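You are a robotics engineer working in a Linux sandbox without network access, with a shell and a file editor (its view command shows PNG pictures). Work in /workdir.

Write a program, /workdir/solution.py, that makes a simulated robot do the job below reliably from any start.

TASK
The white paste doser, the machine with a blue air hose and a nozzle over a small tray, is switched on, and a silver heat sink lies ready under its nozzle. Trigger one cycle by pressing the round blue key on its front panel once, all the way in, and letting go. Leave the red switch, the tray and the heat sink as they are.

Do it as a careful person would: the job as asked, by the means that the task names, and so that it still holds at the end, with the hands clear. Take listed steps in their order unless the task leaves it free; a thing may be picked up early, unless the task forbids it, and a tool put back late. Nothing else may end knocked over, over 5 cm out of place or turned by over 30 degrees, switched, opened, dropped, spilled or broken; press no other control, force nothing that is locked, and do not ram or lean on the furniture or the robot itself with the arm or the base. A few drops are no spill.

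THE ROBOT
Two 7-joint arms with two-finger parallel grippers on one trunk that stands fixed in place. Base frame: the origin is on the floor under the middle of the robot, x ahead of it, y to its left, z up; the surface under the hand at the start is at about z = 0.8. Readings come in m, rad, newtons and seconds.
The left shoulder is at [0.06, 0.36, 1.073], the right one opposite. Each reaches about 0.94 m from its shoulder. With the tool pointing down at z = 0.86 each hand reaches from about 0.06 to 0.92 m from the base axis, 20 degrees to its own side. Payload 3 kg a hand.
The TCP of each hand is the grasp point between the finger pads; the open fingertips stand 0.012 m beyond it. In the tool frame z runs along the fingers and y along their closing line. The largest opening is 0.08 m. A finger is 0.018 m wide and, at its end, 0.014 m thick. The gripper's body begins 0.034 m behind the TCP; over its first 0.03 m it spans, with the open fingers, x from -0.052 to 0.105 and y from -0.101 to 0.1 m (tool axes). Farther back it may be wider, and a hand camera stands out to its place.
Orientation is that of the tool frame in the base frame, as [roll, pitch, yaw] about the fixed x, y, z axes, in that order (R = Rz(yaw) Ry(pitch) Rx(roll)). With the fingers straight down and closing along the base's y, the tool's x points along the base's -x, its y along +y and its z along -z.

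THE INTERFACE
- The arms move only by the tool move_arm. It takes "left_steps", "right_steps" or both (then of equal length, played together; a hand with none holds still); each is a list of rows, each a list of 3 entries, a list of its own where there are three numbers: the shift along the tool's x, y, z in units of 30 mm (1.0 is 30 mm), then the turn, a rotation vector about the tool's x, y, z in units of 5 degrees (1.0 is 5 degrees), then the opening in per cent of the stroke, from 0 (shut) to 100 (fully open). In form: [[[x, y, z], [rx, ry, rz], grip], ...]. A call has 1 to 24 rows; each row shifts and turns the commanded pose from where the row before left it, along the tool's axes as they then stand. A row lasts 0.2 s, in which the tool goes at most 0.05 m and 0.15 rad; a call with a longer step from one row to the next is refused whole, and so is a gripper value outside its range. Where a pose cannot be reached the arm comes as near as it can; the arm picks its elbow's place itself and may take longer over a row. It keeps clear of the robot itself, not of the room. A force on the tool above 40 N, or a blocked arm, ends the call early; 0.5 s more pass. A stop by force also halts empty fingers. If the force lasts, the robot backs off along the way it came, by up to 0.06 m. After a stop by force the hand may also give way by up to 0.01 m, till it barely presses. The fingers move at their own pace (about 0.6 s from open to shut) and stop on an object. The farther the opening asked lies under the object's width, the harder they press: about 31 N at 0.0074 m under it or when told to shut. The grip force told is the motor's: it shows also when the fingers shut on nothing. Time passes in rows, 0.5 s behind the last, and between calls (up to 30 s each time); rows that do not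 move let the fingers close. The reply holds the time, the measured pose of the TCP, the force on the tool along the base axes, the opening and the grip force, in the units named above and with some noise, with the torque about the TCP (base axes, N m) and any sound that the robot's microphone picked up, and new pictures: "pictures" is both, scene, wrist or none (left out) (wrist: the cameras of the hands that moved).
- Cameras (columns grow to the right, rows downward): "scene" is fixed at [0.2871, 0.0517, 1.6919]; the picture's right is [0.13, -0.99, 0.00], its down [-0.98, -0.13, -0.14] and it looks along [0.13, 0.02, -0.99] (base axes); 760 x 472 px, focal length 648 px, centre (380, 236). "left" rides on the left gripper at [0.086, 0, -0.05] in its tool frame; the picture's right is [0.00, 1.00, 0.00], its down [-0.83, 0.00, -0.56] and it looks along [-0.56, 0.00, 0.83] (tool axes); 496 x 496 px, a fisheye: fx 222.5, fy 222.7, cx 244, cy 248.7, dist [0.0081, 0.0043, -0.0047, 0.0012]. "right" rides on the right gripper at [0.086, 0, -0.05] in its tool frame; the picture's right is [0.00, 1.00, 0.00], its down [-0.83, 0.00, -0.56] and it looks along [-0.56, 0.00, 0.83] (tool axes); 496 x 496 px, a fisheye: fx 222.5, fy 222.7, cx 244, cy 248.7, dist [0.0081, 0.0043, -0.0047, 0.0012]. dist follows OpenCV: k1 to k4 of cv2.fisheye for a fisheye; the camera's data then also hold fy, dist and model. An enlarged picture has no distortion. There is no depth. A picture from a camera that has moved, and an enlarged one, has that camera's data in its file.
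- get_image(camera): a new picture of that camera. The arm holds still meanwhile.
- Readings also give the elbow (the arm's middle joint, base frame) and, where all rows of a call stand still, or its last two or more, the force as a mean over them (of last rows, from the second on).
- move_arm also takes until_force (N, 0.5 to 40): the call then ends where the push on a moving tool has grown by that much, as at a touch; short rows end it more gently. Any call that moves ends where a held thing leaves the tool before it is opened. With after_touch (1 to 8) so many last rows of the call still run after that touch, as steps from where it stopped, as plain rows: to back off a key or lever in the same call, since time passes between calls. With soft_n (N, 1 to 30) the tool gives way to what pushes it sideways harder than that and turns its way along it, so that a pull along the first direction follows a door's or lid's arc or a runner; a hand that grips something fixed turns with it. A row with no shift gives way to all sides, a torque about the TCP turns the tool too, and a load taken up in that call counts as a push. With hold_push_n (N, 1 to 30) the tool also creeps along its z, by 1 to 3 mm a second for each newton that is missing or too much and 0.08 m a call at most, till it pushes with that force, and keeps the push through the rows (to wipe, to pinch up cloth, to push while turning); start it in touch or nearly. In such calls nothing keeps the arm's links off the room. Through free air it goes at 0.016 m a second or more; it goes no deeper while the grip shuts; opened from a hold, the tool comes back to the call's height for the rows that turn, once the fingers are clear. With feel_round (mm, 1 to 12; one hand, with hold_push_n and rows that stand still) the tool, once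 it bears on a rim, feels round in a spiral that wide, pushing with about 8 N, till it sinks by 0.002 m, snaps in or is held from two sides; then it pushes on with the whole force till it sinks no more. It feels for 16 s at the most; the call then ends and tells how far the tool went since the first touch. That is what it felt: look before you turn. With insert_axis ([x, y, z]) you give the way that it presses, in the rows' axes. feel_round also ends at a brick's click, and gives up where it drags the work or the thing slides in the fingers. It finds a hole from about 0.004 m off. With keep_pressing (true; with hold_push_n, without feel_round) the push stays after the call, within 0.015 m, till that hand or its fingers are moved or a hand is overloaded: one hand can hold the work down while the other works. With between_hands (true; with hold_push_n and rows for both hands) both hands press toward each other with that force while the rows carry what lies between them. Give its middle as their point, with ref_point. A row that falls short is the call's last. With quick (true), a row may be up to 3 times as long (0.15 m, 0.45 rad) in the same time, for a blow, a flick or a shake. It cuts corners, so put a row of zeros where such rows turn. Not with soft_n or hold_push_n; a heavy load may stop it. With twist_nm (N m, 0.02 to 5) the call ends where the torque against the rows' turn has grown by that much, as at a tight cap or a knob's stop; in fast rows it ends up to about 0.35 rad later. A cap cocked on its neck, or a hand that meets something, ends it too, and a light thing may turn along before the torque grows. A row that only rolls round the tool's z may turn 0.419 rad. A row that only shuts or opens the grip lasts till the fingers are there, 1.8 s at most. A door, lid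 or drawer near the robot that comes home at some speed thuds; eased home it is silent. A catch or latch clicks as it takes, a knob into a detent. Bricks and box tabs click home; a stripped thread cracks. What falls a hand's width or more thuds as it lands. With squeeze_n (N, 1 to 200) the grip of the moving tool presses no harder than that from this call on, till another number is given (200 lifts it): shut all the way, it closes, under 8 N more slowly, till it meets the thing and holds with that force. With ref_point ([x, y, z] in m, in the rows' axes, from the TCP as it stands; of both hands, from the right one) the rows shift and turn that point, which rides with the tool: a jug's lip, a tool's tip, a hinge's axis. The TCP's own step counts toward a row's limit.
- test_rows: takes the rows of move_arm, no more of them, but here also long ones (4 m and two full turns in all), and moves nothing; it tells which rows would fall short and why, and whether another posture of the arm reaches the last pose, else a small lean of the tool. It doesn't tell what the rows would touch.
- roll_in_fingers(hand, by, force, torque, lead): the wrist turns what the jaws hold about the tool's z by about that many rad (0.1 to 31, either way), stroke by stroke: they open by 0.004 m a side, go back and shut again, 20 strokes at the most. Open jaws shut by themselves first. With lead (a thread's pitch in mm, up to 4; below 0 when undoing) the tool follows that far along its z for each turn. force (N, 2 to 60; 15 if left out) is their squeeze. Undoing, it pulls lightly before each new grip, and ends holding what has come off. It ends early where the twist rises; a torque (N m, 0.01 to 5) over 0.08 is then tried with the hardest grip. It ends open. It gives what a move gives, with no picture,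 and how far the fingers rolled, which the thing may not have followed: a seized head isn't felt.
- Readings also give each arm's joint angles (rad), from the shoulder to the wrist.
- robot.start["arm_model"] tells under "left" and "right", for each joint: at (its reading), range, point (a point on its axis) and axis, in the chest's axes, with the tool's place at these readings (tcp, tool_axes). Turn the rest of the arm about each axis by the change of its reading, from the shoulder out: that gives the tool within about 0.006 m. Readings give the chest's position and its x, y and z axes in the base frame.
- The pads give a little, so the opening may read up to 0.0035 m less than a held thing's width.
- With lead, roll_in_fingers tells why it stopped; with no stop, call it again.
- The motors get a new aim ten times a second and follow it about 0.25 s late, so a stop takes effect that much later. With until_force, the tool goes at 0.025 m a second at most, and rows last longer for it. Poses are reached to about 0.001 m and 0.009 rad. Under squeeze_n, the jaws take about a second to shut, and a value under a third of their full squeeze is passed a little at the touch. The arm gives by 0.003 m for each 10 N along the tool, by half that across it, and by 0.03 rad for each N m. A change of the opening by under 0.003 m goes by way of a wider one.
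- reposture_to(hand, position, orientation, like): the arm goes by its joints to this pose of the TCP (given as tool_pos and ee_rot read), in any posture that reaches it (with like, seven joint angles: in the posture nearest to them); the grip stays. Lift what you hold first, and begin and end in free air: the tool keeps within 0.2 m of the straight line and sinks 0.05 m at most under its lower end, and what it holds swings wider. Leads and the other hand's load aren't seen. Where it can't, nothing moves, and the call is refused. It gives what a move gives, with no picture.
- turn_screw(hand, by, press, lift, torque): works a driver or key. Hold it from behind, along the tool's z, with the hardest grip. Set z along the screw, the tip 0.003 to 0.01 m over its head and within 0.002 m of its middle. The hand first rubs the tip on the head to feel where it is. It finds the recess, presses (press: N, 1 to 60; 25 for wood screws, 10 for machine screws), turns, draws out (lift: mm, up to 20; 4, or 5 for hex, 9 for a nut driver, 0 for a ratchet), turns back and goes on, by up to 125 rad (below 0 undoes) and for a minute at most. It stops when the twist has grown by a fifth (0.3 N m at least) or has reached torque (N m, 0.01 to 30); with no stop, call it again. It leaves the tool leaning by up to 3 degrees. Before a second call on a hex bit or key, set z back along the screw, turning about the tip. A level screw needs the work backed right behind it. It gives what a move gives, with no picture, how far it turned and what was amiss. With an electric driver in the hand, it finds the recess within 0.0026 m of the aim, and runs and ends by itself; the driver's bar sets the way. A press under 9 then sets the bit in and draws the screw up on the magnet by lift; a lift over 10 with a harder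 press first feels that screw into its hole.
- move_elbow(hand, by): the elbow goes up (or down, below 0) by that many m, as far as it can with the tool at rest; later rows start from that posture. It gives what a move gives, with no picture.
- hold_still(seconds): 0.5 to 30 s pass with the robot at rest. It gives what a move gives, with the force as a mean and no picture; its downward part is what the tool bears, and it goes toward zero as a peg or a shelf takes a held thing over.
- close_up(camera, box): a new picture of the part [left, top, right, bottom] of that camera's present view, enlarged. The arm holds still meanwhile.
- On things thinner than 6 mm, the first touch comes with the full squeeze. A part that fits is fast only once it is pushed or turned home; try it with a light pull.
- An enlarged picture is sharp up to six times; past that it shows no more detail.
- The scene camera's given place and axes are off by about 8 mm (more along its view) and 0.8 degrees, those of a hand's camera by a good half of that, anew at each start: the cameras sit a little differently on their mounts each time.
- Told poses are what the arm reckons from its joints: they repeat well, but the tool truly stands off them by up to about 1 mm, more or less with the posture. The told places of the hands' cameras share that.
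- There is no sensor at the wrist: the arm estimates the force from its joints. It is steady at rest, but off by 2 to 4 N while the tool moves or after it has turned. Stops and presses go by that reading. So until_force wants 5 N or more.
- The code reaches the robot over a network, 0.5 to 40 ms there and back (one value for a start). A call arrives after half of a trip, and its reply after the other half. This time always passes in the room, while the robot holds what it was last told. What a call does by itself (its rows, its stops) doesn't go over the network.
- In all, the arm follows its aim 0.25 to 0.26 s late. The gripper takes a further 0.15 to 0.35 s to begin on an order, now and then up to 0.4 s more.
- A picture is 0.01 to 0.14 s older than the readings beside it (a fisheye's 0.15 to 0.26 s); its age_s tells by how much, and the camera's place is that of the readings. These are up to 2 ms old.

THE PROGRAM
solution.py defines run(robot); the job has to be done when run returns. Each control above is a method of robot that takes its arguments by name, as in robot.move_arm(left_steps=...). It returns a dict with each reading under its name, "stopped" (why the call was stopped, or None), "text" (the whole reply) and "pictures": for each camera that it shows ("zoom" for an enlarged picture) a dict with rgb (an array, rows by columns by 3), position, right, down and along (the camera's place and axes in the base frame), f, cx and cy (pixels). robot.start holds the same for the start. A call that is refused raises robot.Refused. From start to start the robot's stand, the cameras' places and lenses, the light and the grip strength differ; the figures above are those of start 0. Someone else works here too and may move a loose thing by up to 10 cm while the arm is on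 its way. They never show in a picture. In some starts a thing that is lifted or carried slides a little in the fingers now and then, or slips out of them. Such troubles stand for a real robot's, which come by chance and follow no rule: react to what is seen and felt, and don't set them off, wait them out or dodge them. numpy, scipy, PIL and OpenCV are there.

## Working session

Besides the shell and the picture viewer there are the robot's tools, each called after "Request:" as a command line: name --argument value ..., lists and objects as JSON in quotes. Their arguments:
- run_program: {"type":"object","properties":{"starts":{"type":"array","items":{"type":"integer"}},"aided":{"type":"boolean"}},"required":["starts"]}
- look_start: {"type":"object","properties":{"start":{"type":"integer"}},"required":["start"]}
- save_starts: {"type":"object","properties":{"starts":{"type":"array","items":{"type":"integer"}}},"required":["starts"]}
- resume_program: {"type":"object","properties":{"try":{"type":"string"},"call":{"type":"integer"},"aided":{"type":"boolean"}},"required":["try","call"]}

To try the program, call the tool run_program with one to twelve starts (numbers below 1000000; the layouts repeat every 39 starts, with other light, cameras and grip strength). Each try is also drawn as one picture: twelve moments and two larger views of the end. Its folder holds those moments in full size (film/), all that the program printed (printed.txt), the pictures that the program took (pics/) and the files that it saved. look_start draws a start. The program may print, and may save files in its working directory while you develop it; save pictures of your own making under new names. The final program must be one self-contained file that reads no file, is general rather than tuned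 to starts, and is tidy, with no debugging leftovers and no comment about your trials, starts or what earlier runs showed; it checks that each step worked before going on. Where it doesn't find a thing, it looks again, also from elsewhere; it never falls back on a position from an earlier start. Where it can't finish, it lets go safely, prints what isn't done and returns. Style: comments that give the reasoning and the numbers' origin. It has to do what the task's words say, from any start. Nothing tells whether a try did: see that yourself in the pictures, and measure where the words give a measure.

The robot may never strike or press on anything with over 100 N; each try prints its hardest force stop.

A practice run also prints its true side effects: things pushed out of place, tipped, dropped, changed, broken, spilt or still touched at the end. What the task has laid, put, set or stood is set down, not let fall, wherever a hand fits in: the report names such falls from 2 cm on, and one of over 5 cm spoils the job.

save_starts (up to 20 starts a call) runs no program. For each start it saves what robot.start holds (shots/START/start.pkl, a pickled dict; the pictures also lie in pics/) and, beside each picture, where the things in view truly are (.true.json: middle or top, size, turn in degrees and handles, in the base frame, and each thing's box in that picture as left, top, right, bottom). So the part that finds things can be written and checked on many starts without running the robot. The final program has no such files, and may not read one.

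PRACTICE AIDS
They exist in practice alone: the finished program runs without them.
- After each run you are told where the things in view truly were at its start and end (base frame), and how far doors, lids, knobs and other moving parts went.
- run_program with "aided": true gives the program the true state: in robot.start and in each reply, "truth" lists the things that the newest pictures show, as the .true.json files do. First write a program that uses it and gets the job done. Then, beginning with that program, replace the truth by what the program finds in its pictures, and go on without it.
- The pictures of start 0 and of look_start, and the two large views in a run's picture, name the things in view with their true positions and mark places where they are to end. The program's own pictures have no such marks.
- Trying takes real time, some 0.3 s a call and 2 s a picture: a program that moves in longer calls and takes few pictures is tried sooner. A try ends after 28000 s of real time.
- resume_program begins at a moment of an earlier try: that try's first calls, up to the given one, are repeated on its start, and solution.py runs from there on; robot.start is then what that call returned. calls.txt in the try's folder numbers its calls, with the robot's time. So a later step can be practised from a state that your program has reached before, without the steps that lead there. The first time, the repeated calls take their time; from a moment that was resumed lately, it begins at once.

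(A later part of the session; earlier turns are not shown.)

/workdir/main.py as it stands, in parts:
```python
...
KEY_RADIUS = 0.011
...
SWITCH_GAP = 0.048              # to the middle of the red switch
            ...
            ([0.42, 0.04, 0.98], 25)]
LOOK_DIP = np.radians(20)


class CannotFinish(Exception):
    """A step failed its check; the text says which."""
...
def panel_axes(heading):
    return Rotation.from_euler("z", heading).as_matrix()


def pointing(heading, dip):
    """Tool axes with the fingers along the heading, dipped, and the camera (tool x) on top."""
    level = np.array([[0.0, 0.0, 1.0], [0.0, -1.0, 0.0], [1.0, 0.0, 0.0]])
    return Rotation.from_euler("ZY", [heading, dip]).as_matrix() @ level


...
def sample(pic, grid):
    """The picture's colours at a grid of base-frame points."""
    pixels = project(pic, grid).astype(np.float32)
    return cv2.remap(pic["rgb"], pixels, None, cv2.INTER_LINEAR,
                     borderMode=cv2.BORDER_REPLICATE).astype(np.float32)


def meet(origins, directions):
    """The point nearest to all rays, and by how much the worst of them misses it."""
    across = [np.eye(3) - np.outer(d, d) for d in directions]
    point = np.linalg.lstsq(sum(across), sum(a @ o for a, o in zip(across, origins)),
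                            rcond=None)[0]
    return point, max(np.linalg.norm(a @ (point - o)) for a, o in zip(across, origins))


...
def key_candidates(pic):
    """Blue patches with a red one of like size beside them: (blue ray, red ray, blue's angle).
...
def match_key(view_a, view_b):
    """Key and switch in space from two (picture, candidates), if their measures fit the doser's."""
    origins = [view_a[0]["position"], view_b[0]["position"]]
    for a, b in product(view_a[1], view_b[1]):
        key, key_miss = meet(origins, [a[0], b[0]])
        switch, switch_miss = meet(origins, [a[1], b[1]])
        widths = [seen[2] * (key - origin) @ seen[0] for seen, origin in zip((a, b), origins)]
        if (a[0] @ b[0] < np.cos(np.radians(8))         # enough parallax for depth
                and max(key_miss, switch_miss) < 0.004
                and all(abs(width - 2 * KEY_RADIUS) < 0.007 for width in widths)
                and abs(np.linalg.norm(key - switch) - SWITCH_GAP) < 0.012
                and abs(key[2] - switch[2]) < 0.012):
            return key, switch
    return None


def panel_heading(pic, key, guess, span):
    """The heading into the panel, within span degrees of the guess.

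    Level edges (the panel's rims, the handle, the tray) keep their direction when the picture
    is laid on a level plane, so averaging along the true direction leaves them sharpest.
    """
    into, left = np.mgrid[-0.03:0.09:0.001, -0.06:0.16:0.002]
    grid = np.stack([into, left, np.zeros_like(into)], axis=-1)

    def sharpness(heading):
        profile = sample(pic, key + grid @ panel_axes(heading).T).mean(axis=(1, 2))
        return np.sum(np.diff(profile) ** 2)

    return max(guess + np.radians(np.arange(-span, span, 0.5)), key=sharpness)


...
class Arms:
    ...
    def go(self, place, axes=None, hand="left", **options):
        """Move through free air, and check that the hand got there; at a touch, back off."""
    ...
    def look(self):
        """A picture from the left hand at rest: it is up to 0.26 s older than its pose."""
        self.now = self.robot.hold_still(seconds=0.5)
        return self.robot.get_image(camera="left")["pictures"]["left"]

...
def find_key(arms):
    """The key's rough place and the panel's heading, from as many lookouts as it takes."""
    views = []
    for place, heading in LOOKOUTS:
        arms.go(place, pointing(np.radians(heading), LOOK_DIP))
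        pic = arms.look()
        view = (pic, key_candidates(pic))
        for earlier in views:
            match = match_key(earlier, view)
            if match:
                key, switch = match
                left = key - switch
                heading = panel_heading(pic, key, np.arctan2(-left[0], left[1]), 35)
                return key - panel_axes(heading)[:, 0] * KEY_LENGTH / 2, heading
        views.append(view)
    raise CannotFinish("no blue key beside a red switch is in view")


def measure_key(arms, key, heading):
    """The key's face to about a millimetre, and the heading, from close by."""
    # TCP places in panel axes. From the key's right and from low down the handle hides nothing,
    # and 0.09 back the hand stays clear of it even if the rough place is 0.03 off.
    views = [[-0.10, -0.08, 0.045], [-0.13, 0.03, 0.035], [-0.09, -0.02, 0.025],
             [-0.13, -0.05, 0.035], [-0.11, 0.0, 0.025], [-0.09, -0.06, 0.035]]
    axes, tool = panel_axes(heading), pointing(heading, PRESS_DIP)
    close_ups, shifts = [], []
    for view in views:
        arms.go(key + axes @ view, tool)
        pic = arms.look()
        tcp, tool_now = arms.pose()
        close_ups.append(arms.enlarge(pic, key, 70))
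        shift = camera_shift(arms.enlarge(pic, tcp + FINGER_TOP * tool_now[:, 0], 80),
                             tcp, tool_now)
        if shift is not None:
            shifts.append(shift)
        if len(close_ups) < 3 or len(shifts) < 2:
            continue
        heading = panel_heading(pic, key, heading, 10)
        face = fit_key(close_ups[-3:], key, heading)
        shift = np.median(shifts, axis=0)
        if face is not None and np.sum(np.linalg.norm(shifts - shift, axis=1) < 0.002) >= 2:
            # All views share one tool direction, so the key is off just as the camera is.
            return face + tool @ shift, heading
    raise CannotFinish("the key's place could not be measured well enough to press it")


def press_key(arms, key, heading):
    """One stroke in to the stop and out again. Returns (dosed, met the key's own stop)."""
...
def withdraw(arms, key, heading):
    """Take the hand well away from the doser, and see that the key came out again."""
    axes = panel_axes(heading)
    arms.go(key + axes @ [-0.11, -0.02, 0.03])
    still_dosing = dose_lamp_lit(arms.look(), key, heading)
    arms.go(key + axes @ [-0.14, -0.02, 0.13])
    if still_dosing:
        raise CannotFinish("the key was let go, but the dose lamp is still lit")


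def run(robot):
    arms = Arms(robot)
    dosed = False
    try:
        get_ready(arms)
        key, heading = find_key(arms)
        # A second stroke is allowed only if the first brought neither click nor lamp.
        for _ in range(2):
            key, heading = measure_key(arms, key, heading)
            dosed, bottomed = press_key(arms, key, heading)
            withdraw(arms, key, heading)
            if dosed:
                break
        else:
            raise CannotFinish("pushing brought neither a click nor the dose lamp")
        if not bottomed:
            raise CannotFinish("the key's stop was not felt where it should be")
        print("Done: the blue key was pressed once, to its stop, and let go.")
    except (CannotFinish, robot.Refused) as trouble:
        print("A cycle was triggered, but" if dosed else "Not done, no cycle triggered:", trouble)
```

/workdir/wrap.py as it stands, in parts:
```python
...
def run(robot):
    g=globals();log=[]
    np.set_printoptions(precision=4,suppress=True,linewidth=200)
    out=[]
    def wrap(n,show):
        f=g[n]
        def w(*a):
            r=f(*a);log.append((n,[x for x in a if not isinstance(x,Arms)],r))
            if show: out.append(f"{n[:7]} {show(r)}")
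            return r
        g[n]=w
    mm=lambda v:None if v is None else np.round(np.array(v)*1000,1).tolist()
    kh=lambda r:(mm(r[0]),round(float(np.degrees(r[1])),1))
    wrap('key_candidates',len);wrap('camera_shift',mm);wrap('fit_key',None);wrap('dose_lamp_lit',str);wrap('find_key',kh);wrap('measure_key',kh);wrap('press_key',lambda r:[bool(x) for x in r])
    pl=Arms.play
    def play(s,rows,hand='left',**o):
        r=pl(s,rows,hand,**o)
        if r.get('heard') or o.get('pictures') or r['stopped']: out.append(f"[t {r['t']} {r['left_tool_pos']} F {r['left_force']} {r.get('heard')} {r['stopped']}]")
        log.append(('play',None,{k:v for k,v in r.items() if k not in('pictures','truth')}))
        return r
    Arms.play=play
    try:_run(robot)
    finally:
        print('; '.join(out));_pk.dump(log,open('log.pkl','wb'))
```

```bash
cd /workdir && cat > st2.py <<'EOF'
import pickle,glob,numpy as np,cv2,main,time,collections
from main import *
rng=np.random.default_rng(1);E=collections.defaultdict(list)
into, left = np.mgrid[-0.03:0.09:0.001, -0.06:0.16:0.002]
grid = np.stack([into, left, np.zeros_like(into)], axis=-1)
def sharp(pic,key,h):
    p=sample(pic,key+grid@panel_axes(h).T).mean(axis=(1,2));return np.sum(np.diff(p)**2)
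H=np.radians(np.arange(-100,100,1.))
for f in sorted(glob.glob('runs/009*/log.pkl')+glob.glob('runs/012*/log.pkl')):
    L=pickle.load(open(f,'rb'))
    K=[r for n,a,r in L if n=='measure_key'][0][0]
    for k in range(8):
        gain=np.exp(rng.uniform(np.log(0.5),np.log(1.5)))*rng.uniform(0.9,1.1,3);gam=rng.uniform(0.8,1.2);bl=rng.uniform(0.1,1.2);ns=rng.uniform(0,7)
        def bad(p):
            if k==0:return p
            a=255*(p['rgb']/255.)**gam*gain;a=cv2.GaussianBlur(a,(0,0),bl)+rng.normal(0,ns,a.shape)
            return dict(p,rgb=np.clip(a,0,255).astype('u1'))
        V=[bad(a[0]) for n,a,r in L if n=='key_candidates'];V=[(p,main.key_candidates(p)) for p in V]
        # raw measures
        for j in range(len(V)):
            for i in range(j):
                o=[V[i][0]['position'],V[j][0]['position']]
                for a in V[i][1]:
                    for b in V[j][1]:
                        key,km=meet(o,[a[0],b[0]]);sw,sm=meet(o,[a[1],b[1]])
                        if a[0]@b[0]<np.cos(np.radians(8)) and np.linalg.norm(key-K)<0.04:
                            w=[s[2]*(key-oo)@s[0] for s,oo in zip((a,b),o)]
                            E['w']+=w;E['miss'].append(max(km,sm));E['gap'].append(np.linalg.norm(key-sw));E['dz'].append(key[2]-sw[2])
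        M=[(main.match_key(V[i],V[j]),i,j) for j in range(len(V)) for i in range(j)];M=[m for m in M if m[0]]
        if not M: continue
        (key,sw),i,j=M[0];l=key-sw;g=np.arctan2(-l[0],l[1])
        si=np.array([sharp(V[i][0],key,h) for h in H]);sj=np.array([sharp(V[j][0],key,h) for h in H])
        s=si+sj
        far=abs(H)>np.radians(15)
        print(f[5:-8],k,'guess %.0f'%np.degrees(g),'best i %.0f j %.0f sum %.0f'%tuple(np.degrees(H[[si.argmax(),sj.argmax(),s.argmax()]])),'ratio %.2f at %.0f'%(s[~far].max()/s[far].max(),np.degrees(H[far][s[far].argmax()])))
print({k:np.round(np.percentile(v,[0,1,5,50,95,99,100])*1000,1) for k,v in E.items()})
EOF
python3 st2.py
```

```text
009_start11 0 guess 3 best i -1 j -2 sum -1 ratio 2.57 at -90
009_start11 1 guess 2 best i -1 j -2 sum -1 ratio 2.51 at -90
009_start11 2 guess 3 best i -1 j -2 sum -1 ratio 2.10 at -89
009_start11 3 guess 3 best i -1 j -2 sum -1 ratio 2.14 at -89
009_start11 4 guess 3 best i -1 j -2 sum -1 ratio 2.26 at -89
009_start11 5 guess 2 best i -1 j -2 sum -1 ratio 2.50 at -90
009_start11 6 guess 3 best i -1 j -2 sum -1 ratio 2.29 at -90
009_start11 7 guess 3 best i -1 j -2 sum -1 ratio 2.61 at -90
009_start14 0 guess 7 best i -100 j -93 sum -93 ratio 0.19 at -93
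009_start14 1 guess 4 best i -100 j -93 sum -93 ratio 0.17 at -93
009_start14 2 guess 3 best i -100 j -93 sum -93 ratio 0.15 at -93
009_start14 3 guess 8 best i -100 j -93 sum -93 ratio 0.18 at -93
009_start14 4 guess 8 best i -100 j -93 sum -93 ratio 0.17 at -93
009_start14 5 guess 8 best i -100 j -93 sum -93 ratio 0.18 at -93
009_start14 6 guess 6 best i -100 j -93 sum -93 ratio 0.17 at -93
009_start14 7 guess 11 best i -100 j -93 sum -93 ratio 0.18 at -93
009_start17 0 guess 4 best i 0 j 0 sum 0 ratio 4.45 at -90
009_start17 1 guess 3 best i 0 j 0 sum 0 ratio 4.40 at -90
009_start17 2 guess 5 best i 0 j 0 sum 0 ratio 3.78 at -90
009_start17 3 guess 4 best i 0 j 0 sum 0 ratio 3.60 at -90
009_start17 4 guess 5 best i 0 j 0 sum 0 ratio 4.09 at -90
009_start17 5 guess 4 best i 0 j 0 sum 0 ratio 2.95 at -91
009_start17 6 guess 4 best i 0 j 0 sum 0 ratio 2.95 at -90
009_start17 7 guess 4 best i 0 j 0 sum 0 ratio 3.11 at -90
009_start3 0 guess 1 best i 0 j -1 sum 0 ratio 1.85 at -92
009_start3 1 guess 2 best i 0 j 0 sum 0 ratio 1.73 at -91
009_start3 2 guess 1 best i 0 j -1 sum -1 ratio 1.70 at -92
009_start3 3 guess 2 best i 0 j -1 sum -1 ratio 1.82 at -91
009_start3 4 guess 1 best i 0 j -1 sum -1 ratio 1.85 at -92
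009_start3 5 guess 6 best i 0 j 0 sum 0 ratio 1.89 at -91
009_start3 6 guess 3 best i 0 j -1 sum -1 ratio 1.61 at -91
009_start3 7 guess 2 best i -1 j -1 sum -1 ratio 1.71 at -92
009_start30 0 guess 5 best i 0 j -1 sum 0 ratio 4.37 at -90
009_start30 1 guess 3 best i 0 j -1 sum -1 ratio 3.09 at -91
009_start30 2 guess 5 best i 0 j -1 sum -1 ratio 4.17 at -90
009_start30 4 guess 4 best i 0 j -1 sum -1 ratio 3.99 at -90
009_start30 5 guess 5 best i 0 j -1 sum 0 ratio 3.99 at -90
009_start30 6 guess 4 best i 0 j -1 sum 0 ratio 3.65 at -90
009_start30 7 guess 6 best i 0 j -1 sum -1 ratio 3.02 at -91
012_start18 0 guess 2 best i 0 j 0 sum 0 ratio 1.85 at -91
012_start18 1 guess 4 best i 0 j 0 sum 0 ratio 1.68 at -91
012_start18 2 guess 3 best i 0 j 0 sum 0 ratio 1.43 at -92
012_start18 3 guess 3 best i 0 j 0 sum 0 ratio 1.47 at -92
012_start18 4 guess 3 best i 0 j 0 sum 0 ratio 1.94 at -91
012_start18 5 guess 4 best i 0 j 0 sum 0 ratio 1.44 at -92
012_start18 6 guess 3 best i 0 j 0 sum 0 ratio 1.65 at -91
012_start18 7 guess 3 best i 0 j 0 sum 0 ratio 1.62 at -91
012_start28 0 guess 5 best i 0 j -1 sum 0 ratio 3.71 at -90
012_start28 1 guess 4 best i 0 j 0 sum 0 ratio 3.51 at -90
012_start28 2 guess 6 best i 0 j -1 sum 0 ratio 2.50 at -91
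012_start28 3 guess 4 best i 0 j -1 sum 0 ratio 3.60 at -90
012_start28 4 guess 5 best i 0 j 0 sum 0 ratio 3.56 at -90
012_start28 5 guess 5 best i 0 j -1 sum 0 ratio 2.78 at -91
012_start28 6 guess 5 best i 0 j -1 sum 0 ratio 2.52 at -91
012_start28 7 guess 6 best i 0 j -1 sum 0 ratio 2.57 at -90
012_start38 0 guess 4 best i -100 j -93 sum -93 ratio 0.20 at -93
012_start38 1 guess 6 best i -100 j -94 sum -94 ratio 0.18 at -94
012_start38 2 guess 4 best i -93 j -100 sum -93 ratio 0.18 at -93
012_start38 4 guess 1 best i -100 j -93 sum -93 ratio 0.23 at -93
012_start38 5 guess 3 best i -100 j -93 sum -93 ratio 0.17 at -93
012_start38 6 guess 10 best i -100 j -93 sum -93 ratio 0.20 at -93
012_start38 7 guess 5 best i -100 j -93 sum -93 ratio 0.18 at -93
{'w': array([ 9.7, 11.1, 16.7, 23. , 29.5, 32.7, 33.3]), 'miss': array([0. , 0.1, 0.1, 0.7, 2.1, 2.6, 3.1]), 'gap': array([44.4, 45.6, 46.9, 48. , 49.7, 51.1, 52.5]), 'dz': array([-7.3, -5.9, -3.9, -1.4,  5.2, 10.5, 12.6])}
```

```bash
cd /workdir && cp main.py main_v1.py && python3 - <<'EOF'
s=open('main.py').read()
def rep(a,b):
    global s
    assert s.count(a)==1,a
    s=s.replace(a,b)
rep('''LOOK_DIP = np.radians(20)
''','''LOOK_DIP = np.radians(20)
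CLEAR_OF_PANEL = [-0.15, -0.02, 0.13]   # TCP in panel axes, with the whole front in view
''')
rep('''        if (a[0] @ b[0] < np.cos(np.radians(8))         # enough parallax for depth
                and max(key_miss, switch_miss) < 0.004
                and all(abs(width - 2 * KEY_RADIUS) < 0.007 for width in widths)
                and abs(np.linalg.norm(key - switch) - SWITCH_GAP) < 0.012
                and abs(key[2] - switch[2]) < 0.012):
''','''        # At arm's length a pixel is 0.0025: these allow about two for a middle, five for a rim.
        if (a[0] @ b[0] < np.cos(np.radians(8))         # enough parallax for depth
                and max(key_miss, switch_miss) < 0.005
                and all(abs(width - 2 * KEY_RADIUS) < 0.012 for width in widths)
                and abs(np.linalg.norm(key - switch) - SWITCH_GAP) < 0.01
                and abs(key[2] - switch[2]) < 0.012):
''')
rep('''def panel_heading(pic, key, guess, span):
    """The heading into the panel, within span degrees of the guess.
''','''def panel_heading(pic, key, guess):
    """The heading into the panel, within 25 degrees of the guess.
''')
rep('np.arange(-span, span, 0.5)','np.arange(-25, 25, 0.5)')
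rep('''                left = key - switch
                heading = panel_heading(pic, key, np.arctan2(-left[0], left[1]), 35)
''','''                # These two give the heading to some 10 degrees. The panel's edges give it to
                # one or two, but only from near by, where they aren't seen at a grazing angle.
                heading = np.arctan2(switch[0] - key[0], key[1] - switch[1])
                arms.go(key + panel_axes(heading) @ CLEAR_OF_PANEL, pointing(heading, LOOK_DIP))
                heading = panel_heading(arms.look(), key, heading)
''')
rep('''    """The key's face to about a millimetre, and the heading, from close by."""''','''    """The middle of the key's face to about 0.002, from close by, or None if unclear."""''')
rep('''        heading = panel_heading(pic, key, heading, 10)
''','')
rep('''            return face + tool @ shift, heading
    raise CannotFinish("the key's place could not be measured well enough to press it")
''','''            return face + tool @ shift
    return None
''')
rep('''    arms.go(key + axes @ [-0.14, -0.02, 0.13])
''','''    arms.go(key + axes @ CLEAR_OF_PANEL)
''')
rep('''        key, heading = find_key(arms)
        # A second stroke is allowed only if the first brought neither click nor lamp.
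        for _ in range(2):
            key, heading = measure_key(arms, key, heading)
            dosed, bottomed = press_key(arms, key, heading)
            withdraw(arms, key, heading)
            if dosed:
                break
        else:
            raise CannotFinish("pushing brought neither a click nor the dose lamp")
''','''        # A second round, from a fresh look, only if the first brought neither click nor lamp.
        for _ in range(2):
            rough, heading = find_key(arms)
            key = measure_key(arms, rough, heading)
            if key is None:
                arms.go(rough + panel_axes(heading) @ CLEAR_OF_PANEL)
                continue
            dosed, bottomed = press_key(arms, key, heading)
            withdraw(arms, key, heading)
            if dosed:
                break
        if key is None:
            raise CannotFinish("the key's place could not be measured well enough to press it")
        if not dosed:
            raise CannotFinish("pushing brought neither a click nor the dose lamp")
''')
open('main.py','w').write(s)
w=open('wrap.py').read().replace("wrap('measure_key',kh)","wrap('measure_key',mm)")
open('wrap.py','w').write(w)
EOF
cat > hook.py <<'EOF'

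# ---- test hook: first close measurement fails
_mk=measure_key;_n=[0]
def measure_key(*a):
    r=_mk(*a);_n[0]+=1
    return None if _n[0]==1 else r
EOF
cat main.py hook.py wrap.py > solution.py; python3 -c "import solution"; awk 'length>100' main.py
```

```text
(no output)
```

Request:
run_program --starts '[14,38,17,3]'

```text
start 14: the program ran to its end; ended at 56 s after 65 calls; force stops 0; side effects: none; picture: runs/013_start14/film.png
truly, at the start (base frame, m): paste doser dose key middle [0.834, -0.015, 0.848], slid to -0.0 (shut 0.0, open 0.005); transistor module middle [0.66, -0.26, 0.813], turned -87.0 degrees; press-fit header middle [0.678, 0.319, 0.825], slid to 0.0 (shut 0.0, open 0.005); header card middle [0.66, 0.36, 0.814], turned -93.0 degrees; bobbin middle [0.67, -0.38, 0.817], turned -84.0 degrees; paste doser power switch middle [0.833, -0.063, 0.85], turned to 7.0 degrees (shut -7.0, open 7.0); coil winder zero key middle [0.834, -0.52, 0.86], slid to -0.0 (shut 0.0, open 0.005); coil winder spindle middle [0.92, -0.46, 0.939], turned to -0.0 degrees (shut 0.0, open 360.0); wiping cloth middle [0.673, -0.602, 0.801], its own corners [[0.577, -0.517, 0.803], [0.587, -0.693, 0.801], [0.764, -0.684, 0.801], [0.754, -0.508, 0.801]], 100% lying open; paste doser slide tray middle [0.926, 0.04, 0.897], slid to 0.0 (shut 0.0, open 0.16); arbor press ram middle [0.93, 0.62, 1.007], slid to -0.0 (shut 0.0, open 0.055); arbor press slide tray middle [0.901, 0.62, 0.877], slid to 0.0 (shut 0.0, open 0.17)
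truly, at the end (base frame, m): paste doser dose key middle [0.834, -0.015, 0.848], slid to -0.0 (shut 0.0, open 0.005); paste doser power switch middle [0.833, -0.063, 0.85], turned to 7.0 degrees (shut -7.0, open 7.0); paste doser slide tray middle [0.926, 0.04, 0.897], slid to 0.0 (shut 0.0, open 0.16); transistor module middle [0.66, -0.26, 0.813], turned -87.0 degrees; heat sink middle [0.96, 0.04, 0.915], turned 90.0 degrees; bobbin middle [0.67, -0.38, 0.817], turned -84.0 degrees; press-fit header middle [0.678, 0.319, 0.825], slid to 0.0 (shut 0.0, open 0.005); header card middle [0.66, 0.36, 0.814], turned -93.0 degrees
truly, parts that move: paste doser dose key slides from 0 (shut) to 5 (open) mm: -0 at the start, -0 to 5 on the way, -0 at the end; press-fit header slides from 0 (shut) to 5 (open) mm: 0 at the start, 0 to 0 on the way, 0 at the end; paste doser power switch turns from -7 (shut) to 7 (open) degrees: 7 at the start, 7 to 7 on the way, 7 at the end; coil winder zero key slides from 0 (shut) to 5 (open) mm: -0 at the start, -0 to -0 on the way, -0 at the end; coil winder spindle turns from 0 (shut) to 360 (open) degrees: -0 at the start, -0 to -0 on the way, -0 at the end; paste doser slide tray slides from 0 (shut) to 160 (open) mm: 0 at the start, 0 to 0 on the way, 0 at the end; arbor press ram slides from 0 (shut) to 55 (open) mm: -0 at the start, -0 to -0 on the way, -0 at the end; arbor press slide tray slides from 0 (shut) to 170 (open) mm: 0 at the start, 0 to 0 on the way, 0 at the end
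Done: the blue key was pressed once, to its stop, and let go.
key_can 1; key_can 1; find_ke ([823.7, -11.5, 858.7], 0.2); camera_ [-5.2, 0.9, 4.8]; camera_ [-4.8, 1.0, 4.9]; camera_ [-5.2, 0.9, 4.7]; measure None; key_can 1; key_can 1; find_ke ([821.7, -11.6, 860.0], 0.1); camera_ [-5.2, 0.9, 4.9]; camera_ [-5.2, 1.2, 4.7]; camera_ [-5.2, 1.4, 4.5]; measure [827.8, -15.2, 849.5]; [t 51.5 [0.8179, -0.0153, 0.8506] F [-18.0, 5.0, 2.1] click None]; press_k [True, True]; dose_la False

start 38: the program ran to its end; ended at 56 s after 65 calls; force stops 0; side effects: none; picture: runs/013_start38/film.png
truly, at the start (base frame, m): paste doser dose key middle [0.834, -0.015, 0.848], slid to -0.0 (shut 0.0, open 0.005); press-fit header middle [0.678, 0.319, 0.825], slid to 0.0 (shut 0.0, open 0.005); header card middle [0.66, 0.36, 0.814], turned -93.0 degrees; transistor module middle [0.66, -0.26, 0.813], turned -87.0 degrees; bobbin middle [0.67, -0.38, 0.817], turned -84.0 degrees; paste doser power switch middle [0.833, -0.063, 0.85], turned to 7.0 degrees (shut -7.0, open 7.0); paste doser slide tray middle [0.926, 0.04, 0.897], slid to 0.0 (shut 0.0, open 0.16); arbor press ram middle [0.93, 0.62, 1.007], slid to -0.0 (shut 0.0, open 0.055)
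truly, at the end (base frame, m): paste doser dose key middle [0.834, -0.015, 0.848], slid to -0.0 (shut 0.0, open 0.005); paste doser power switch middle [0.833, -0.063, 0.85], turned to 7.0 degrees (shut -7.0, open 7.0); paste doser slide tray middle [0.926, 0.04, 0.897], slid to 0.0 (shut 0.0, open 0.16); transistor module middle [0.66, -0.26, 0.813], turned -87.0 degrees; heat sink middle [0.96, 0.04, 0.915], turned 90.0 degrees; press-fit header middle [0.678, 0.319, 0.825], slid to 0.0 (shut 0.0, open 0.005); bobbin middle [0.67, -0.38, 0.817], turned -84.0 degrees; header card middle [0.66, 0.36, 0.814], turned -93.0 degrees
truly, parts that move: paste doser dose key slides from 0 (shut) to 5 (open) mm: -0 at the start, -0 to 5 on the way, -0 at the end; press-fit header slides from 0 (shut) to 5 (open) mm: 0 at the start, 0 to 0 on the way, 0 at the end; paste doser power switch turns from -7 (shut) to 7 (open) degrees: 7 at the start, 7 to 7 on the way, 7 at the end; paste doser slide tray slides from 0 (shut) to 160 (open) mm: 0 at the start, 0 to 0 on the way, 0 at the end; arbor press ram slides from 0 (shut) to 55 (open) mm: -0 at the start, -0 to -0 on the way, -0 at the end; coil winder spindle turns from 0 (shut) to 360 (open) degrees: -0 at the start, -0 to -0 on the way, -0 at the end; coil winder spool turntable turns from 0 (shut) to 360 (open) degrees: 0 at the start, 0 to 0 on the way, 0 at the end; coil winder zero key slides from 0 (shut) to 5 (open) mm: -0 at the start, -0 to -0 on the way, -0 at the end
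Done: the blue key was pressed once, to its stop, and let go.
key_can 1; key_can 1; find_ke ([825.2, -17.0, 849.9], -0.9); camera_ [-1.0, -3.2, 0.1]; camera_ [-1.3, -3.2, 0.4]; camera_ [-1.2, -3.1, 0.2]; measure None; key_can 1; key_can 1; find_ke ([825.3, -17.3, 849.5], -1.0); camera_ [-1.0, -3.1, 0.1]; camera_ [-1.2, -3.4, 0.1]; camera_ [-1.4, -3.2, 0.5]; measure [827.9, -14.9, 848.3]; [t 50.8 [0.8186, -0.0154, 0.849] F [-16.1, 5.3, 2.2] click None]; press_k [True, True]; dose_la False

start 17: the program ran to its end; ended at 52 s after 65 calls; force stops 0; side effects: none; picture: runs/013_start17/film.png
truly, at the start (base frame, m): paste doser dose key middle [0.534, -0.015, 0.848], slid to -0.0 (shut 0.0, open 0.005); copper wire spool middle [0.718, -0.394, 0.957], turned -90.0 degrees; coil winder spool turntable middle [0.718, -0.394, 0.936], turned to 0.0 degrees (shut 0.0, open 360.0); coil winder spindle middle [0.62, -0.46, 0.939], turned to -0.0 degrees (shut 0.0, open 360.0); paste doser slide tray middle [0.626, 0.04, 0.897], slid to 0.0 (shut 0.0, open 0.16); heat sink middle [0.66, 0.04, 0.915], turned 90.0 degrees; press-fit header middle [0.378, 0.319, 0.825], slid to 0.0 (shut 0.0, open 0.005); header card middle [0.36, 0.36, 0.814], turned -93.0 degrees; paste doser power switch middle [0.533, -0.063, 0.85], turned to 7.0 degrees (shut -7.0, open 7.0); coil winder zero key middle [0.534, -0.52, 0.86], slid to -0.0 (shut 0.0, open 0.005); coil winder crank middle [0.64, -0.607, 0.949], turned to -0.0 degrees (shut 0.0, open 360.0); transistor module middle [0.36, -0.26, 0.813], turned -87.0 degrees; bobbin middle [0.37, -0.38, 0.817], turned -84.0 degrees; arbor press ram middle [0.63, 0.62, 1.007], slid to -0.0 (shut 0.0, open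 0.055); arbor press slide tray middle [0.601, 0.62, 0.877], slid to 0.0 (shut 0.0, open 0.17)
truly, at the end (base frame, m): paste doser dose key middle [0.534, -0.015, 0.848], slid to -0.0 (shut 0.0, open 0.005); paste doser power switch middle [0.533, -0.063, 0.85], turned to 7.0 degrees (shut -7.0, open 7.0); paste doser slide tray middle [0.626, 0.04, 0.897], slid to 0.0 (shut 0.0, open 0.16); transistor module middle [0.36, -0.26, 0.813], turned -87.0 degrees; coil winder spindle middle [0.62, -0.46, 0.939], turned to -0.0 degrees (shut 0.0, open 360.0); heat sink middle [0.66, 0.04, 0.915], turned 90.0 degrees; bobbin middle [0.37, -0.38, 0.817], turned -84.0 degrees; coil winder zero key middle [0.534, -0.52, 0.86], slid to -0.0 (shut 0.0, open 0.005); copper wire spool middle [0.718, -0.394, 0.957], turned -90.0 degrees; coil winder crank middle [0.64, -0.607, 0.949], turned to -0.0 degrees (shut 0.0, open 360.0); coil winder spool turntable middle [0.718, -0.394, 0.936], turned to 0.0 degrees (shut 0.0, open 360.0); wiping cloth middle [0.373, -0.602, 0.801], its own corners [[0.277, -0.517, 0.803], [0.287, -0.693, 0.801], [0.464, -0.685, 0.801], [0.454, -0.508, 0.801]], 100% lying open; press-fit header middle [0.378, 0.319, 0.825], slid to 0.0 (shut 0.0, open 0.005); header card middle [0.36, 0.36, 0.814], turned -93.0 degrees
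truly, parts that move: paste doser dose key slides from 0 (shut) to 5 (open) mm: -0 at the start, -0 to 5 on the way, -0 at the end; coil winder spool turntable turns from 0 (shut) to 360 (open) degrees: 0 at the start, 0 to 0 on the way, 0 at the end; coil winder spindle turns from 0 (shut) to 360 (open) degrees: -0 at the start, -0 to -0 on the way, -0 at the end; paste doser slide tray slides from 0 (shut) to 160 (open) mm: 0 at the start, 0 to 0 on the way, 0 at the end; press-fit header slides from 0 (shut) to 5 (open) mm: 0 at the start, 0 to 0 on the way, 0 at the end; paste doser power switch turns from -7 (shut) to 7 (open) degrees: 7 at the start, 7 to 7 on the way, 7 at the end; coil winder zero key slides from 0 (shut) to 5 (open) mm: -0 at the start, -0 to -0 on the way, -0 at the end; coil winder crank turns from 0 (shut) to 360 (open) degrees: -0 at the start, -0 to -0 on the way, -0 at the end
Done: the blue key was pressed once, to its stop, and let go.
key_can 1; key_can 1; find_ke ([530.8, -14.8, 847.1], 0.2); camera_ [1.1, -2.0, -5.1]; camera_ [1.1, -2.3, -5.2]; camera_ [1.1, -2.2, -5.1]; measure None; key_can 1; key_can 1; find_ke ([531.5, -14.6, 846.9], 0.1); camera_ [1.1, -2.1, -5.1]; camera_ [0.9, -2.3, -4.9]; camera_ [0.9, -2.3, -4.8]; measure [528.8, -13.6, 848.9]; [t 46.9 [0.5189, -0.0132, 0.8493] F [-11.8, 4.6, 4.9] click None]; press_k [True, True]; dose_la False

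start 3: the program ran to its end; ended at 53 s after 65 calls; force stops 0; side effects: none; picture: runs/013_start3/film.png
truly, at the start (base frame, m): paste doser dose key middle [0.584, 0.085, 0.848], slid to -0.0 (shut 0.0, open 0.005); copper wire spool middle [0.768, -0.294, 0.957], turned -90.0 degrees; coil winder spool turntable middle [0.768, -0.294, 0.936], turned to 0.0 degrees (shut 0.0, open 360.0); press-fit header middle [0.428, 0.419, 0.825], slid to 0.0 (shut 0.0, open 0.005); paste doser power switch middle [0.583, 0.037, 0.85], turned to 7.0 degrees (shut -7.0, open 7.0); coil winder spindle middle [0.67, -0.36, 0.939], turned to -0.0 degrees (shut 0.0, open 360.0); header card middle [0.41, 0.46, 0.814], turned -93.0 degrees; paste doser slide tray middle [0.676, 0.14, 0.897], slid to 0.0 (shut 0.0, open 0.16); heat sink middle [0.71, 0.14, 0.915], turned 90.0 degrees; transistor module middle [0.41, -0.16, 0.813], turned -87.0 degrees; coil winder zero key middle [0.584, -0.42, 0.86], slid to -0.0 (shut 0.0, open 0.005); bobbin middle [0.42, -0.28, 0.817], turned -84.0 degrees; arbor press ram middle [0.68, 0.72, 1.007], slid to -0.0 (shut 0.0, open 0.055); arbor press slide tray middle [0.652, 0.72, 0.877], slid to 0.0 (shut 0.0, open 0.17)
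truly, at the end (base frame, m): paste doser dose key middle [0.584, 0.085, 0.848], slid to -0.0 (shut 0.0, open 0.005); paste doser power switch middle [0.583, 0.037, 0.85], turned to 7.0 degrees (shut -7.0, open 7.0); paste doser slide tray middle [0.676, 0.14, 0.897], slid to 0.0 (shut 0.0, open 0.16); transistor module middle [0.41, -0.16, 0.813], turned -87.0 degrees; heat sink middle [0.71, 0.14, 0.915], turned 90.0 degrees; coil winder zero key middle [0.584, -0.42, 0.86], slid to -0.0 (shut 0.0, open 0.005); bobbin middle [0.42, -0.28, 0.817], turned -84.0 degrees; coil winder spindle middle [0.67, -0.36, 0.939], turned to -0.0 degrees (shut 0.0, open 360.0); wiping cloth middle [0.423, -0.502, 0.801], its own corners [[0.327, -0.417, 0.803], [0.337, -0.594, 0.801], [0.514, -0.585, 0.801], [0.504, -0.408, 0.801]], 100% lying open; coil winder crank middle [0.69, -0.508, 0.949], turned to -0.0 degrees (shut 0.0, open 360.0); press-fit header middle [0.428, 0.419, 0.825], slid to 0.0 (shut 0.0, open 0.005); copper wire spool middle [0.768, -0.294, 0.957], turned -90.0 degrees; coil winder spool turntable middle [0.768, -0.294, 0.936], turned to 0.0 degrees (shut 0.0, open 360.0); header card middle [0.41, 0.46, 0.814], turned -93.0 degrees
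truly, parts that move: paste doser dose key slides from 0 (shut) to 5 (open) mm: -0 at the start, -0 to 5 on the way, -0 at the end; coil winder spool turntable turns from 0 (shut) to 360 (open) degrees: 0 at the start, 0 to 0 on the way, 0 at the end; press-fit header slides from 0 (shut) to 5 (open) mm: 0 at the start, 0 to 0 on the way, 0 at the end; paste doser power switch turns from -7 (shut) to 7 (open) degrees: 7 at the start, 7 to 7 on the way, 7 at the end; coil winder spindle turns from 0 (shut) to 360 (open) degrees: -0 at the start, -0 to -0 on the way, -0 at the end; paste doser slide tray slides from 0 (shut) to 160 (open) mm: 0 at the start, 0 to 0 on the way, 0 at the end; coil winder zero key slides from 0 (shut) to 5 (open) mm: -0 at the start, -0 to -0 on the way, -0 at the end; arbor press ram slides from 0 (shut) to 55 (open) mm: -0 at the start, -0 to -0 on the way, -0 at the end
Done: the blue key was pressed once, to its stop, and let go.
key_can 1; key_can 1; find_ke ([576.3, 87.8, 846.4], -0.5); camera_ [3.7, 0.4, -0.8]; camera_ [4.1, 0.4, -1.2]; camera_ [3.7, 0.4, -1.1]; measure None; key_can 1; key_can 1; find_ke ([575.7, 87.4, 846.8], -0.4); camera_ [3.8, 0.1, -0.6]; camera_ [3.9, 0.4, -0.8]; camera_ [4.1, 0.4, -1.0]; measure [578.3, 85.5, 848.5]; [t 48.6 [0.5684, 0.0861, 0.8486] F [-12.9, 3.6, 2.7] click None]; press_k [True, True]; dose_la False
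```

```bash
cd /workdir && cp main.py solution.py && python3 -m pyflakes solution.py; grep -nE "pickle|open\(|truth|hook|wrapper" solution.py; tail -32 solution.py
```

```text
    arms.go(key + axes @ [-0.11, -0.02, 0.03])
    still_dosing = dose_lamp_lit(arms.look(), key, heading)
    arms.go(key + axes @ CLEAR_OF_PANEL)
    if still_dosing:
        raise CannotFinish("the key was let go, but the dose lamp is still lit")


def run(robot):
    arms = Arms(robot)
    dosed = False
    try:
        get_ready(arms)
        # A second round, from a fresh look, only if the first brought neither click nor lamp.
        for _ in range(2):
            rough, heading = find_key(arms)
            key = measure_key(arms, rough, heading)
            if key is None:
                arms.go(rough + panel_axes(heading) @ CLEAR_OF_PANEL)
                continue
            dosed, bottomed = press_key(arms, key, heading)
            withdraw(arms, key, heading)
            if dosed:
                break
        if key is None:
            raise CannotFinish("the key's place could not be measured well enough to press it")
        if not dosed:
            raise CannotFinish("pushing brought neither a click nor the dose lamp")
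        if not bottomed:
            raise CannotFinish("the key's stop was not felt where it should be")
        print("Done: the blue key was pressed once, to its stop, and let go.")
    except (CannotFinish, robot.Refused) as trouble:
        print("A cycle was triggered, but" if dosed else "Not done, no cycle triggered:", trouble)
python3.13: No module named pyflakes
```

Request:
run_program --starts '[27,1515,7,23,202,10,808,1616,6,34,37,53]'

```text
start 27: the program ran to its end; ended at 40 s after 40 calls; force stops 0; side effects: none; picture: runs/014_start27/film.png
truly, at the start (base frame, m): paste doser dose key middle [0.584, 0.035, 0.848], slid to -0.0 (shut 0.0, open 0.005); press-fit header middle [0.428, 0.369, 0.825], slid to 0.0 (shut 0.0, open 0.005); transistor module middle [0.41, -0.21, 0.813], turned -87.0 degrees; header card middle [0.41, 0.41, 0.814], turned -93.0 degrees; bobbin middle [0.42, -0.33, 0.817], turned -84.0 degrees; paste doser power switch middle [0.583, -0.013, 0.85], turned to 7.0 degrees (shut -7.0, open 7.0); paste doser slide tray middle [0.676, 0.09, 0.897], slid to 0.0 (shut 0.0, open 0.16); heat sink middle [0.71, 0.09, 0.915], turned 90.0 degrees; coil winder spindle middle [0.67, -0.41, 0.939], turned to -0.0 degrees (shut 0.0, open 360.0); copper wire spool middle [0.768, -0.344, 0.957], turned -90.0 degrees; coil winder spool turntable middle [0.768, -0.344, 0.936], turned to 0.0 degrees (shut 0.0, open 360.0); coil winder zero key middle [0.584, -0.47, 0.86], slid to -0.0 (shut 0.0, open 0.005); arbor press ram middle [0.68, 0.67, 1.007], slid to -0.0 (shut 0.0, open 0.055); arbor press slide tray middle [0.651, 0.67, 0.877], slid to 0.0 (shut 0.0, open 0.17); coil winder crank middle [0.69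, -0.557, 0.949], turned to -0.0 degrees (shut 0.0, open 360.0); wiping cloth middle [0.423, -0.552, 0.801], its own corners [[0.327, -0.467, 0.803], [0.337, -0.643, 0.801], [0.514, -0.634, 0.801], [0.504, -0.458, 0.801]], 100% lying open
truly, at the end (base frame, m): paste doser dose key middle [0.584, 0.035, 0.848], slid to -0.0 (shut 0.0, open 0.005); paste doser power switch middle [0.583, -0.013, 0.85], turned to 7.0 degrees (shut -7.0, open 7.0); paste doser slide tray middle [0.676, 0.09, 0.897], slid to 0.0 (shut 0.0, open 0.16); transistor module middle [0.41, -0.21, 0.813], turned -87.0 degrees; heat sink middle [0.71, 0.09, 0.915], turned 90.0 degrees; bobbin middle [0.42, -0.33, 0.817], turned -84.0 degrees; coil winder spindle middle [0.67, -0.41, 0.939], turned to -0.0 degrees (shut 0.0, open 360.0); coil winder zero key middle [0.584, -0.47, 0.86], slid to -0.0 (shut 0.0, open 0.005); wiping cloth middle [0.423, -0.552, 0.801], its own corners [[0.327, -0.467, 0.803], [0.337, -0.643, 0.801], [0.514, -0.634, 0.801], [0.504, -0.458, 0.801]], 100% lying open; coil winder crank middle [0.69, -0.557, 0.949], turned to -0.0 degrees (shut 0.0, open 360.0); press-fit header middle [0.428, 0.369, 0.825], slid to 0.0 (shut 0.0, open 0.005); copper wire spool middle [0.768, -0.344, 0.957], turned -90.0 degrees; coil winder spool turntable middle [0.768, -0.344, 0.936], turned to 0.0 degrees (shut 0.0, open 360.0); header card middle [0.41, 0.41, 0.814], turned -93.0 degrees
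truly, parts that move: paste doser dose key slides from 0 (shut) to 5 (open) mm: -0 at the start, -0 to 5 on the way, -0 at the end; press-fit header slides from 0 (shut) to 5 (open) mm: 0 at the start, 0 to 0 on the way, 0 at the end; paste doser power switch turns from -7 (shut) to 7 (open) degrees: 7 at the start, 7 to 7 on the way, 7 at the end; paste doser slide tray slides from 0 (shut) to 160 (open) mm: 0 at the start, 0 to 0 on the way, 0 at the end; coil winder spindle turns from 0 (shut) to 360 (open) degrees: -0 at the start, -0 to -0 on the way, -0 at the end; coil winder spool turntable turns from 0 (shut) to 360 (open) degrees: 0 at the start, 0 to 0 on the way, 0 at the end; coil winder zero key slides from 0 (shut) to 5 (open) mm: -0 at the start, -0 to -0 on the way, -0 at the end; arbor press ram slides from 0 (shut) to 55 (open) mm: -0 at the start, -0 to -0 on the way, -0 at the end
Done: the blue key was pressed once, to its stop, and let go.

start 1515: the program ran to its end; ended at 38 s after 40 calls; force stops 0; side effects: none; picture: runs/014_start1515/film.png
truly, at the start (base frame, m): paste doser dose key middle [0.584, 0.035, 0.848], slid to -0.0 (shut 0.0, open 0.005); copper wire spool middle [0.768, -0.344, 0.957], turned -90.0 degrees; coil winder spool turntable middle [0.768, -0.344, 0.936], turned to 0.0 degrees (shut 0.0, open 360.0); coil winder spindle middle [0.67, -0.41, 0.939], turned to -0.0 degrees (shut 0.0, open 360.0); heat sink middle [0.71, 0.09, 0.915], turned 90.0 degrees; paste doser slide tray middle [0.676, 0.09, 0.897], slid to 0.0 (shut 0.0, open 0.16); coil winder zero key middle [0.584, -0.47, 0.86], slid to -0.0 (shut 0.0, open 0.005); paste doser power switch middle [0.583, -0.013, 0.85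], turned to 7.0 degrees (shut -7.0, open 7.0); coil winder crank middle [0.69, -0.557, 0.949], turned to -0.0 degrees (shut 0.0, open 360.0); arbor press lever middle [0.677, 0.551, 1.178], turned to -0.0 degrees (shut 0.0, open 75.0); bobbin middle [0.42, -0.33, 0.817], turned -84.0 degrees; press-fit header middle [0.428, 0.369, 0.825], slid to 0.0 (shut 0.0, open 0.005); transistor module middle [0.41, -0.21, 0.813], turned -87.0 degrees; header card middle [0.41, 0.41, 0.814], turned -93.0 degrees; arbor press ram middle [0.68, 0.67, 1.007], slid to -0.0 (shut 0.0, open 0.055); wiping cloth middle [0.423, -0.552, 0.801], its own corners [[0.327, -0.467, 0.803], [0.337, -0.643, 0.801], [0.514, -0.634, 0.801], [0.504, -0.458, 0.801]], 100% lying open
truly, at the end (base frame, m): paste doser dose key middle [0.584, 0.035, 0.848], slid to -0.0 (shut 0.0, open 0.005); paste doser power switch middle [0.583, -0.013, 0.85], turned to 7.0 degrees (shut -7.0, open 7.0); paste doser slide tray middle [0.676, 0.09, 0.897], slid to 0.0 (shut 0.0, open 0.16); transistor module middle [0.41, -0.21, 0.813], turned -87.0 degrees; heat sink middle [0.71, 0.09, 0.915], turned 90.0 degrees; bobbin middle [0.42, -0.33, 0.817], turned -84.0 degrees; coil winder spindle middle [0.67, -0.41, 0.939], turned to -0.0 degrees (shut 0.0, open 360.0); coil winder zero key middle [0.584, -0.47, 0.86], slid to -0.0 (shut 0.0, open 0.005); wiping cloth middle [0.423, -0.552, 0.801], its own corners [[0.327, -0.467, 0.803], [0.337, -0.643, 0.801], [0.514, -0.634, 0.801], [0.504, -0.458, 0.801]], 100% lying open; coil winder crank middle [0.69, -0.557, 0.949], turned to -0.0 degrees (shut 0.0, open 360.0); press-fit header middle [0.428, 0.369, 0.825], slid to 0.0 (shut 0.0, open 0.005); copper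 wire spool middle [0.768, -0.344, 0.957], turned -90.0 degrees; coil winder spool turntable middle [0.768, -0.344, 0.936], turned to 0.0 degrees (shut 0.0, open 360.0); header card middle [0.41, 0.41, 0.814], turned -93.0 degrees
truly, parts that move: paste doser dose key slides from 0 (shut) to 5 (open) mm: -0 at the start, -0 to 5 on the way, -0 at the end; coil winder spool turntable turns from 0 (shut) to 360 (open) degrees: 0 at the start, 0 to 0 on the way, 0 at the end; coil winder spindle turns from 0 (shut) to 360 (open) degrees: -0 at the start, -0 to -0 on the way, -0 at the end; paste doser slide tray slides from 0 (shut) to 160 (open) mm: 0 at the start, 0 to 0 on the way, 0 at the end; coil winder zero key slides from 0 (shut) to 5 (open) mm: -0 at the start, -0 to -0 on the way, -0 at the end; paste doser power switch turns from -7 (shut) to 7 (open) degrees: 7 at the start, 7 to 7 on the way, 7 at the end; coil winder crank turns from 0 (shut) to 360 (open) degrees: -0 at the start, -0 to -0 on the way, -0 at the end; arbor press lever turns from 0 (shut) to 75 (open) degrees: -0 at the start, -0 to -0 on the way, -0 at the end
Done: the blue key was pressed once, to its stop, and let go.

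start 7: the program ran to its end; ended at 38 s after 40 calls; force stops 0; side effects: none; picture: runs/014_start7/film.png
truly, at the start (base frame, m): paste doser dose key middle [0.534, 0.035, 0.848], slid to -0.0 (shut 0.0, open 0.005); paste doser slide tray middle [0.626, 0.09, 0.897], slid to 0.0 (shut 0.0, open 0.16); heat sink middle [0.66, 0.09, 0.915], turned 90.0 degrees; coil winder spindle middle [0.62, -0.41, 0.939], turned to -0.0 degrees (shut 0.0, open 360.0); copper wire spool middle [0.718, -0.344, 0.957], turned -90.0 degrees; coil winder spool turntable middle [0.718, -0.344, 0.936], turned to 0.0 degrees (shut 0.0, open 360.0); paste doser power switch middle [0.533, -0.013, 0.85], turned to 7.0 degrees (shut -7.0, open 7.0); transistor module middle [0.36, -0.21, 0.813], turned -87.0 degrees; press-fit header middle [0.378, 0.369, 0.825], slid to 0.0 (shut 0.0, open 0.005); bobbin middle [0.37, -0.33, 0.817], turned -84.0 degrees; coil winder zero key middle [0.534, -0.47, 0.86], slid to -0.0 (shut 0.0, open 0.005); header card middle [0.36, 0.41, 0.814], turned -93.0 degrees; coil winder crank middle [0.64, -0.557, 0.949], turned to -0.0 degrees (shut 0.0, open 360.0); wiping cloth middle [0.373, -0.552, 0.801], its own corners [[0.277, -0.467, 0.803], [0.287, -0.643, 0.801], [0.464, -0.635, 0.801], [0.454, -0.458, 0.801]], 100% lying open
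truly, at the end (base frame, m): paste doser dose key middle [0.534, 0.035, 0.848], slid to -0.0 (shut 0.0, open 0.005); paste doser power switch middle [0.533, -0.013, 0.85], turned to 7.0 degrees (shut -7.0, open 7.0); paste doser slide tray middle [0.626, 0.09, 0.897], slid to 0.0 (shut 0.0, open 0.16); transistor module middle [0.36, -0.21, 0.813], turned -87.0 degrees; coil winder spindle middle [0.62, -0.41, 0.939], turned to -0.0 degrees (shut 0.0, open 360.0); heat sink middle [0.66, 0.09, 0.915], turned 90.0 degrees; coil winder zero key middle [0.534, -0.47, 0.86], slid to -0.0 (shut 0.0, open 0.005); bobbin middle [0.37, -0.33, 0.817], turned -84.0 degrees; coil winder crank middle [0.64, -0.557, 0.949], turned to -0.0 degrees (shut 0.0, open 360.0); wiping cloth middle [0.373, -0.552, 0.801], its own corners [[0.277, -0.467, 0.803], [0.287, -0.643, 0.801], [0.464, -0.635, 0.801], [0.454, -0.458, 0.801]], 100% lying open; copper wire spool middle [0.718, -0.344, 0.957], turned -90.0 degrees; coil winder spool turntable middle [0.718, -0.344, 0.936], turned to 0.0 degrees (shut 0.0, open 360.0); press-fit header middle [0.378, 0.369, 0.825], slid to 0.0 (shut 0.0, open 0.005); header card middle [0.36, 0.41, 0.814], turned -93.0 degrees
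truly, parts that move: paste doser dose key slides from 0 (shut) to 5 (open) mm: -0 at the start, -0 to 5 on the way, -0 at the end; paste doser slide tray slides from 0 (shut) to 160 (open) mm: 0 at the start, 0 to 0 on the way, 0 at the end; coil winder spindle turns from 0 (shut) to 360 (open) degrees: -0 at the start, -0 to -0 on the way, -0 at the end; coil winder spool turntable turns from 0 (shut) to 360 (open) degrees: 0 at the start, 0 to 0 on the way, 0 at the end; paste doser power switch turns from -7 (shut) to 7 (open) degrees: 7 at the start, 7 to 7 on the way, 7 at the end; press-fit header slides from 0 (shut) to 5 (open) mm: 0 at the start, 0 to 0 on the way, 0 at the end; coil winder zero key slides from 0 (shut) to 5 (open) mm: -0 at the start, -0 to -0 on the way, -0 at the end; coil winder crank turns from 0 (shut) to 360 (open) degrees: -0 at the start, -0 to -0 on the way, -0 at the end
Done: the blue key was pressed once, to its stop, and let go.

start 23: the program ran to its end; ended at 35 s after 40 calls; force stops 0; side effects: none; picture: runs/014_start23/film.png
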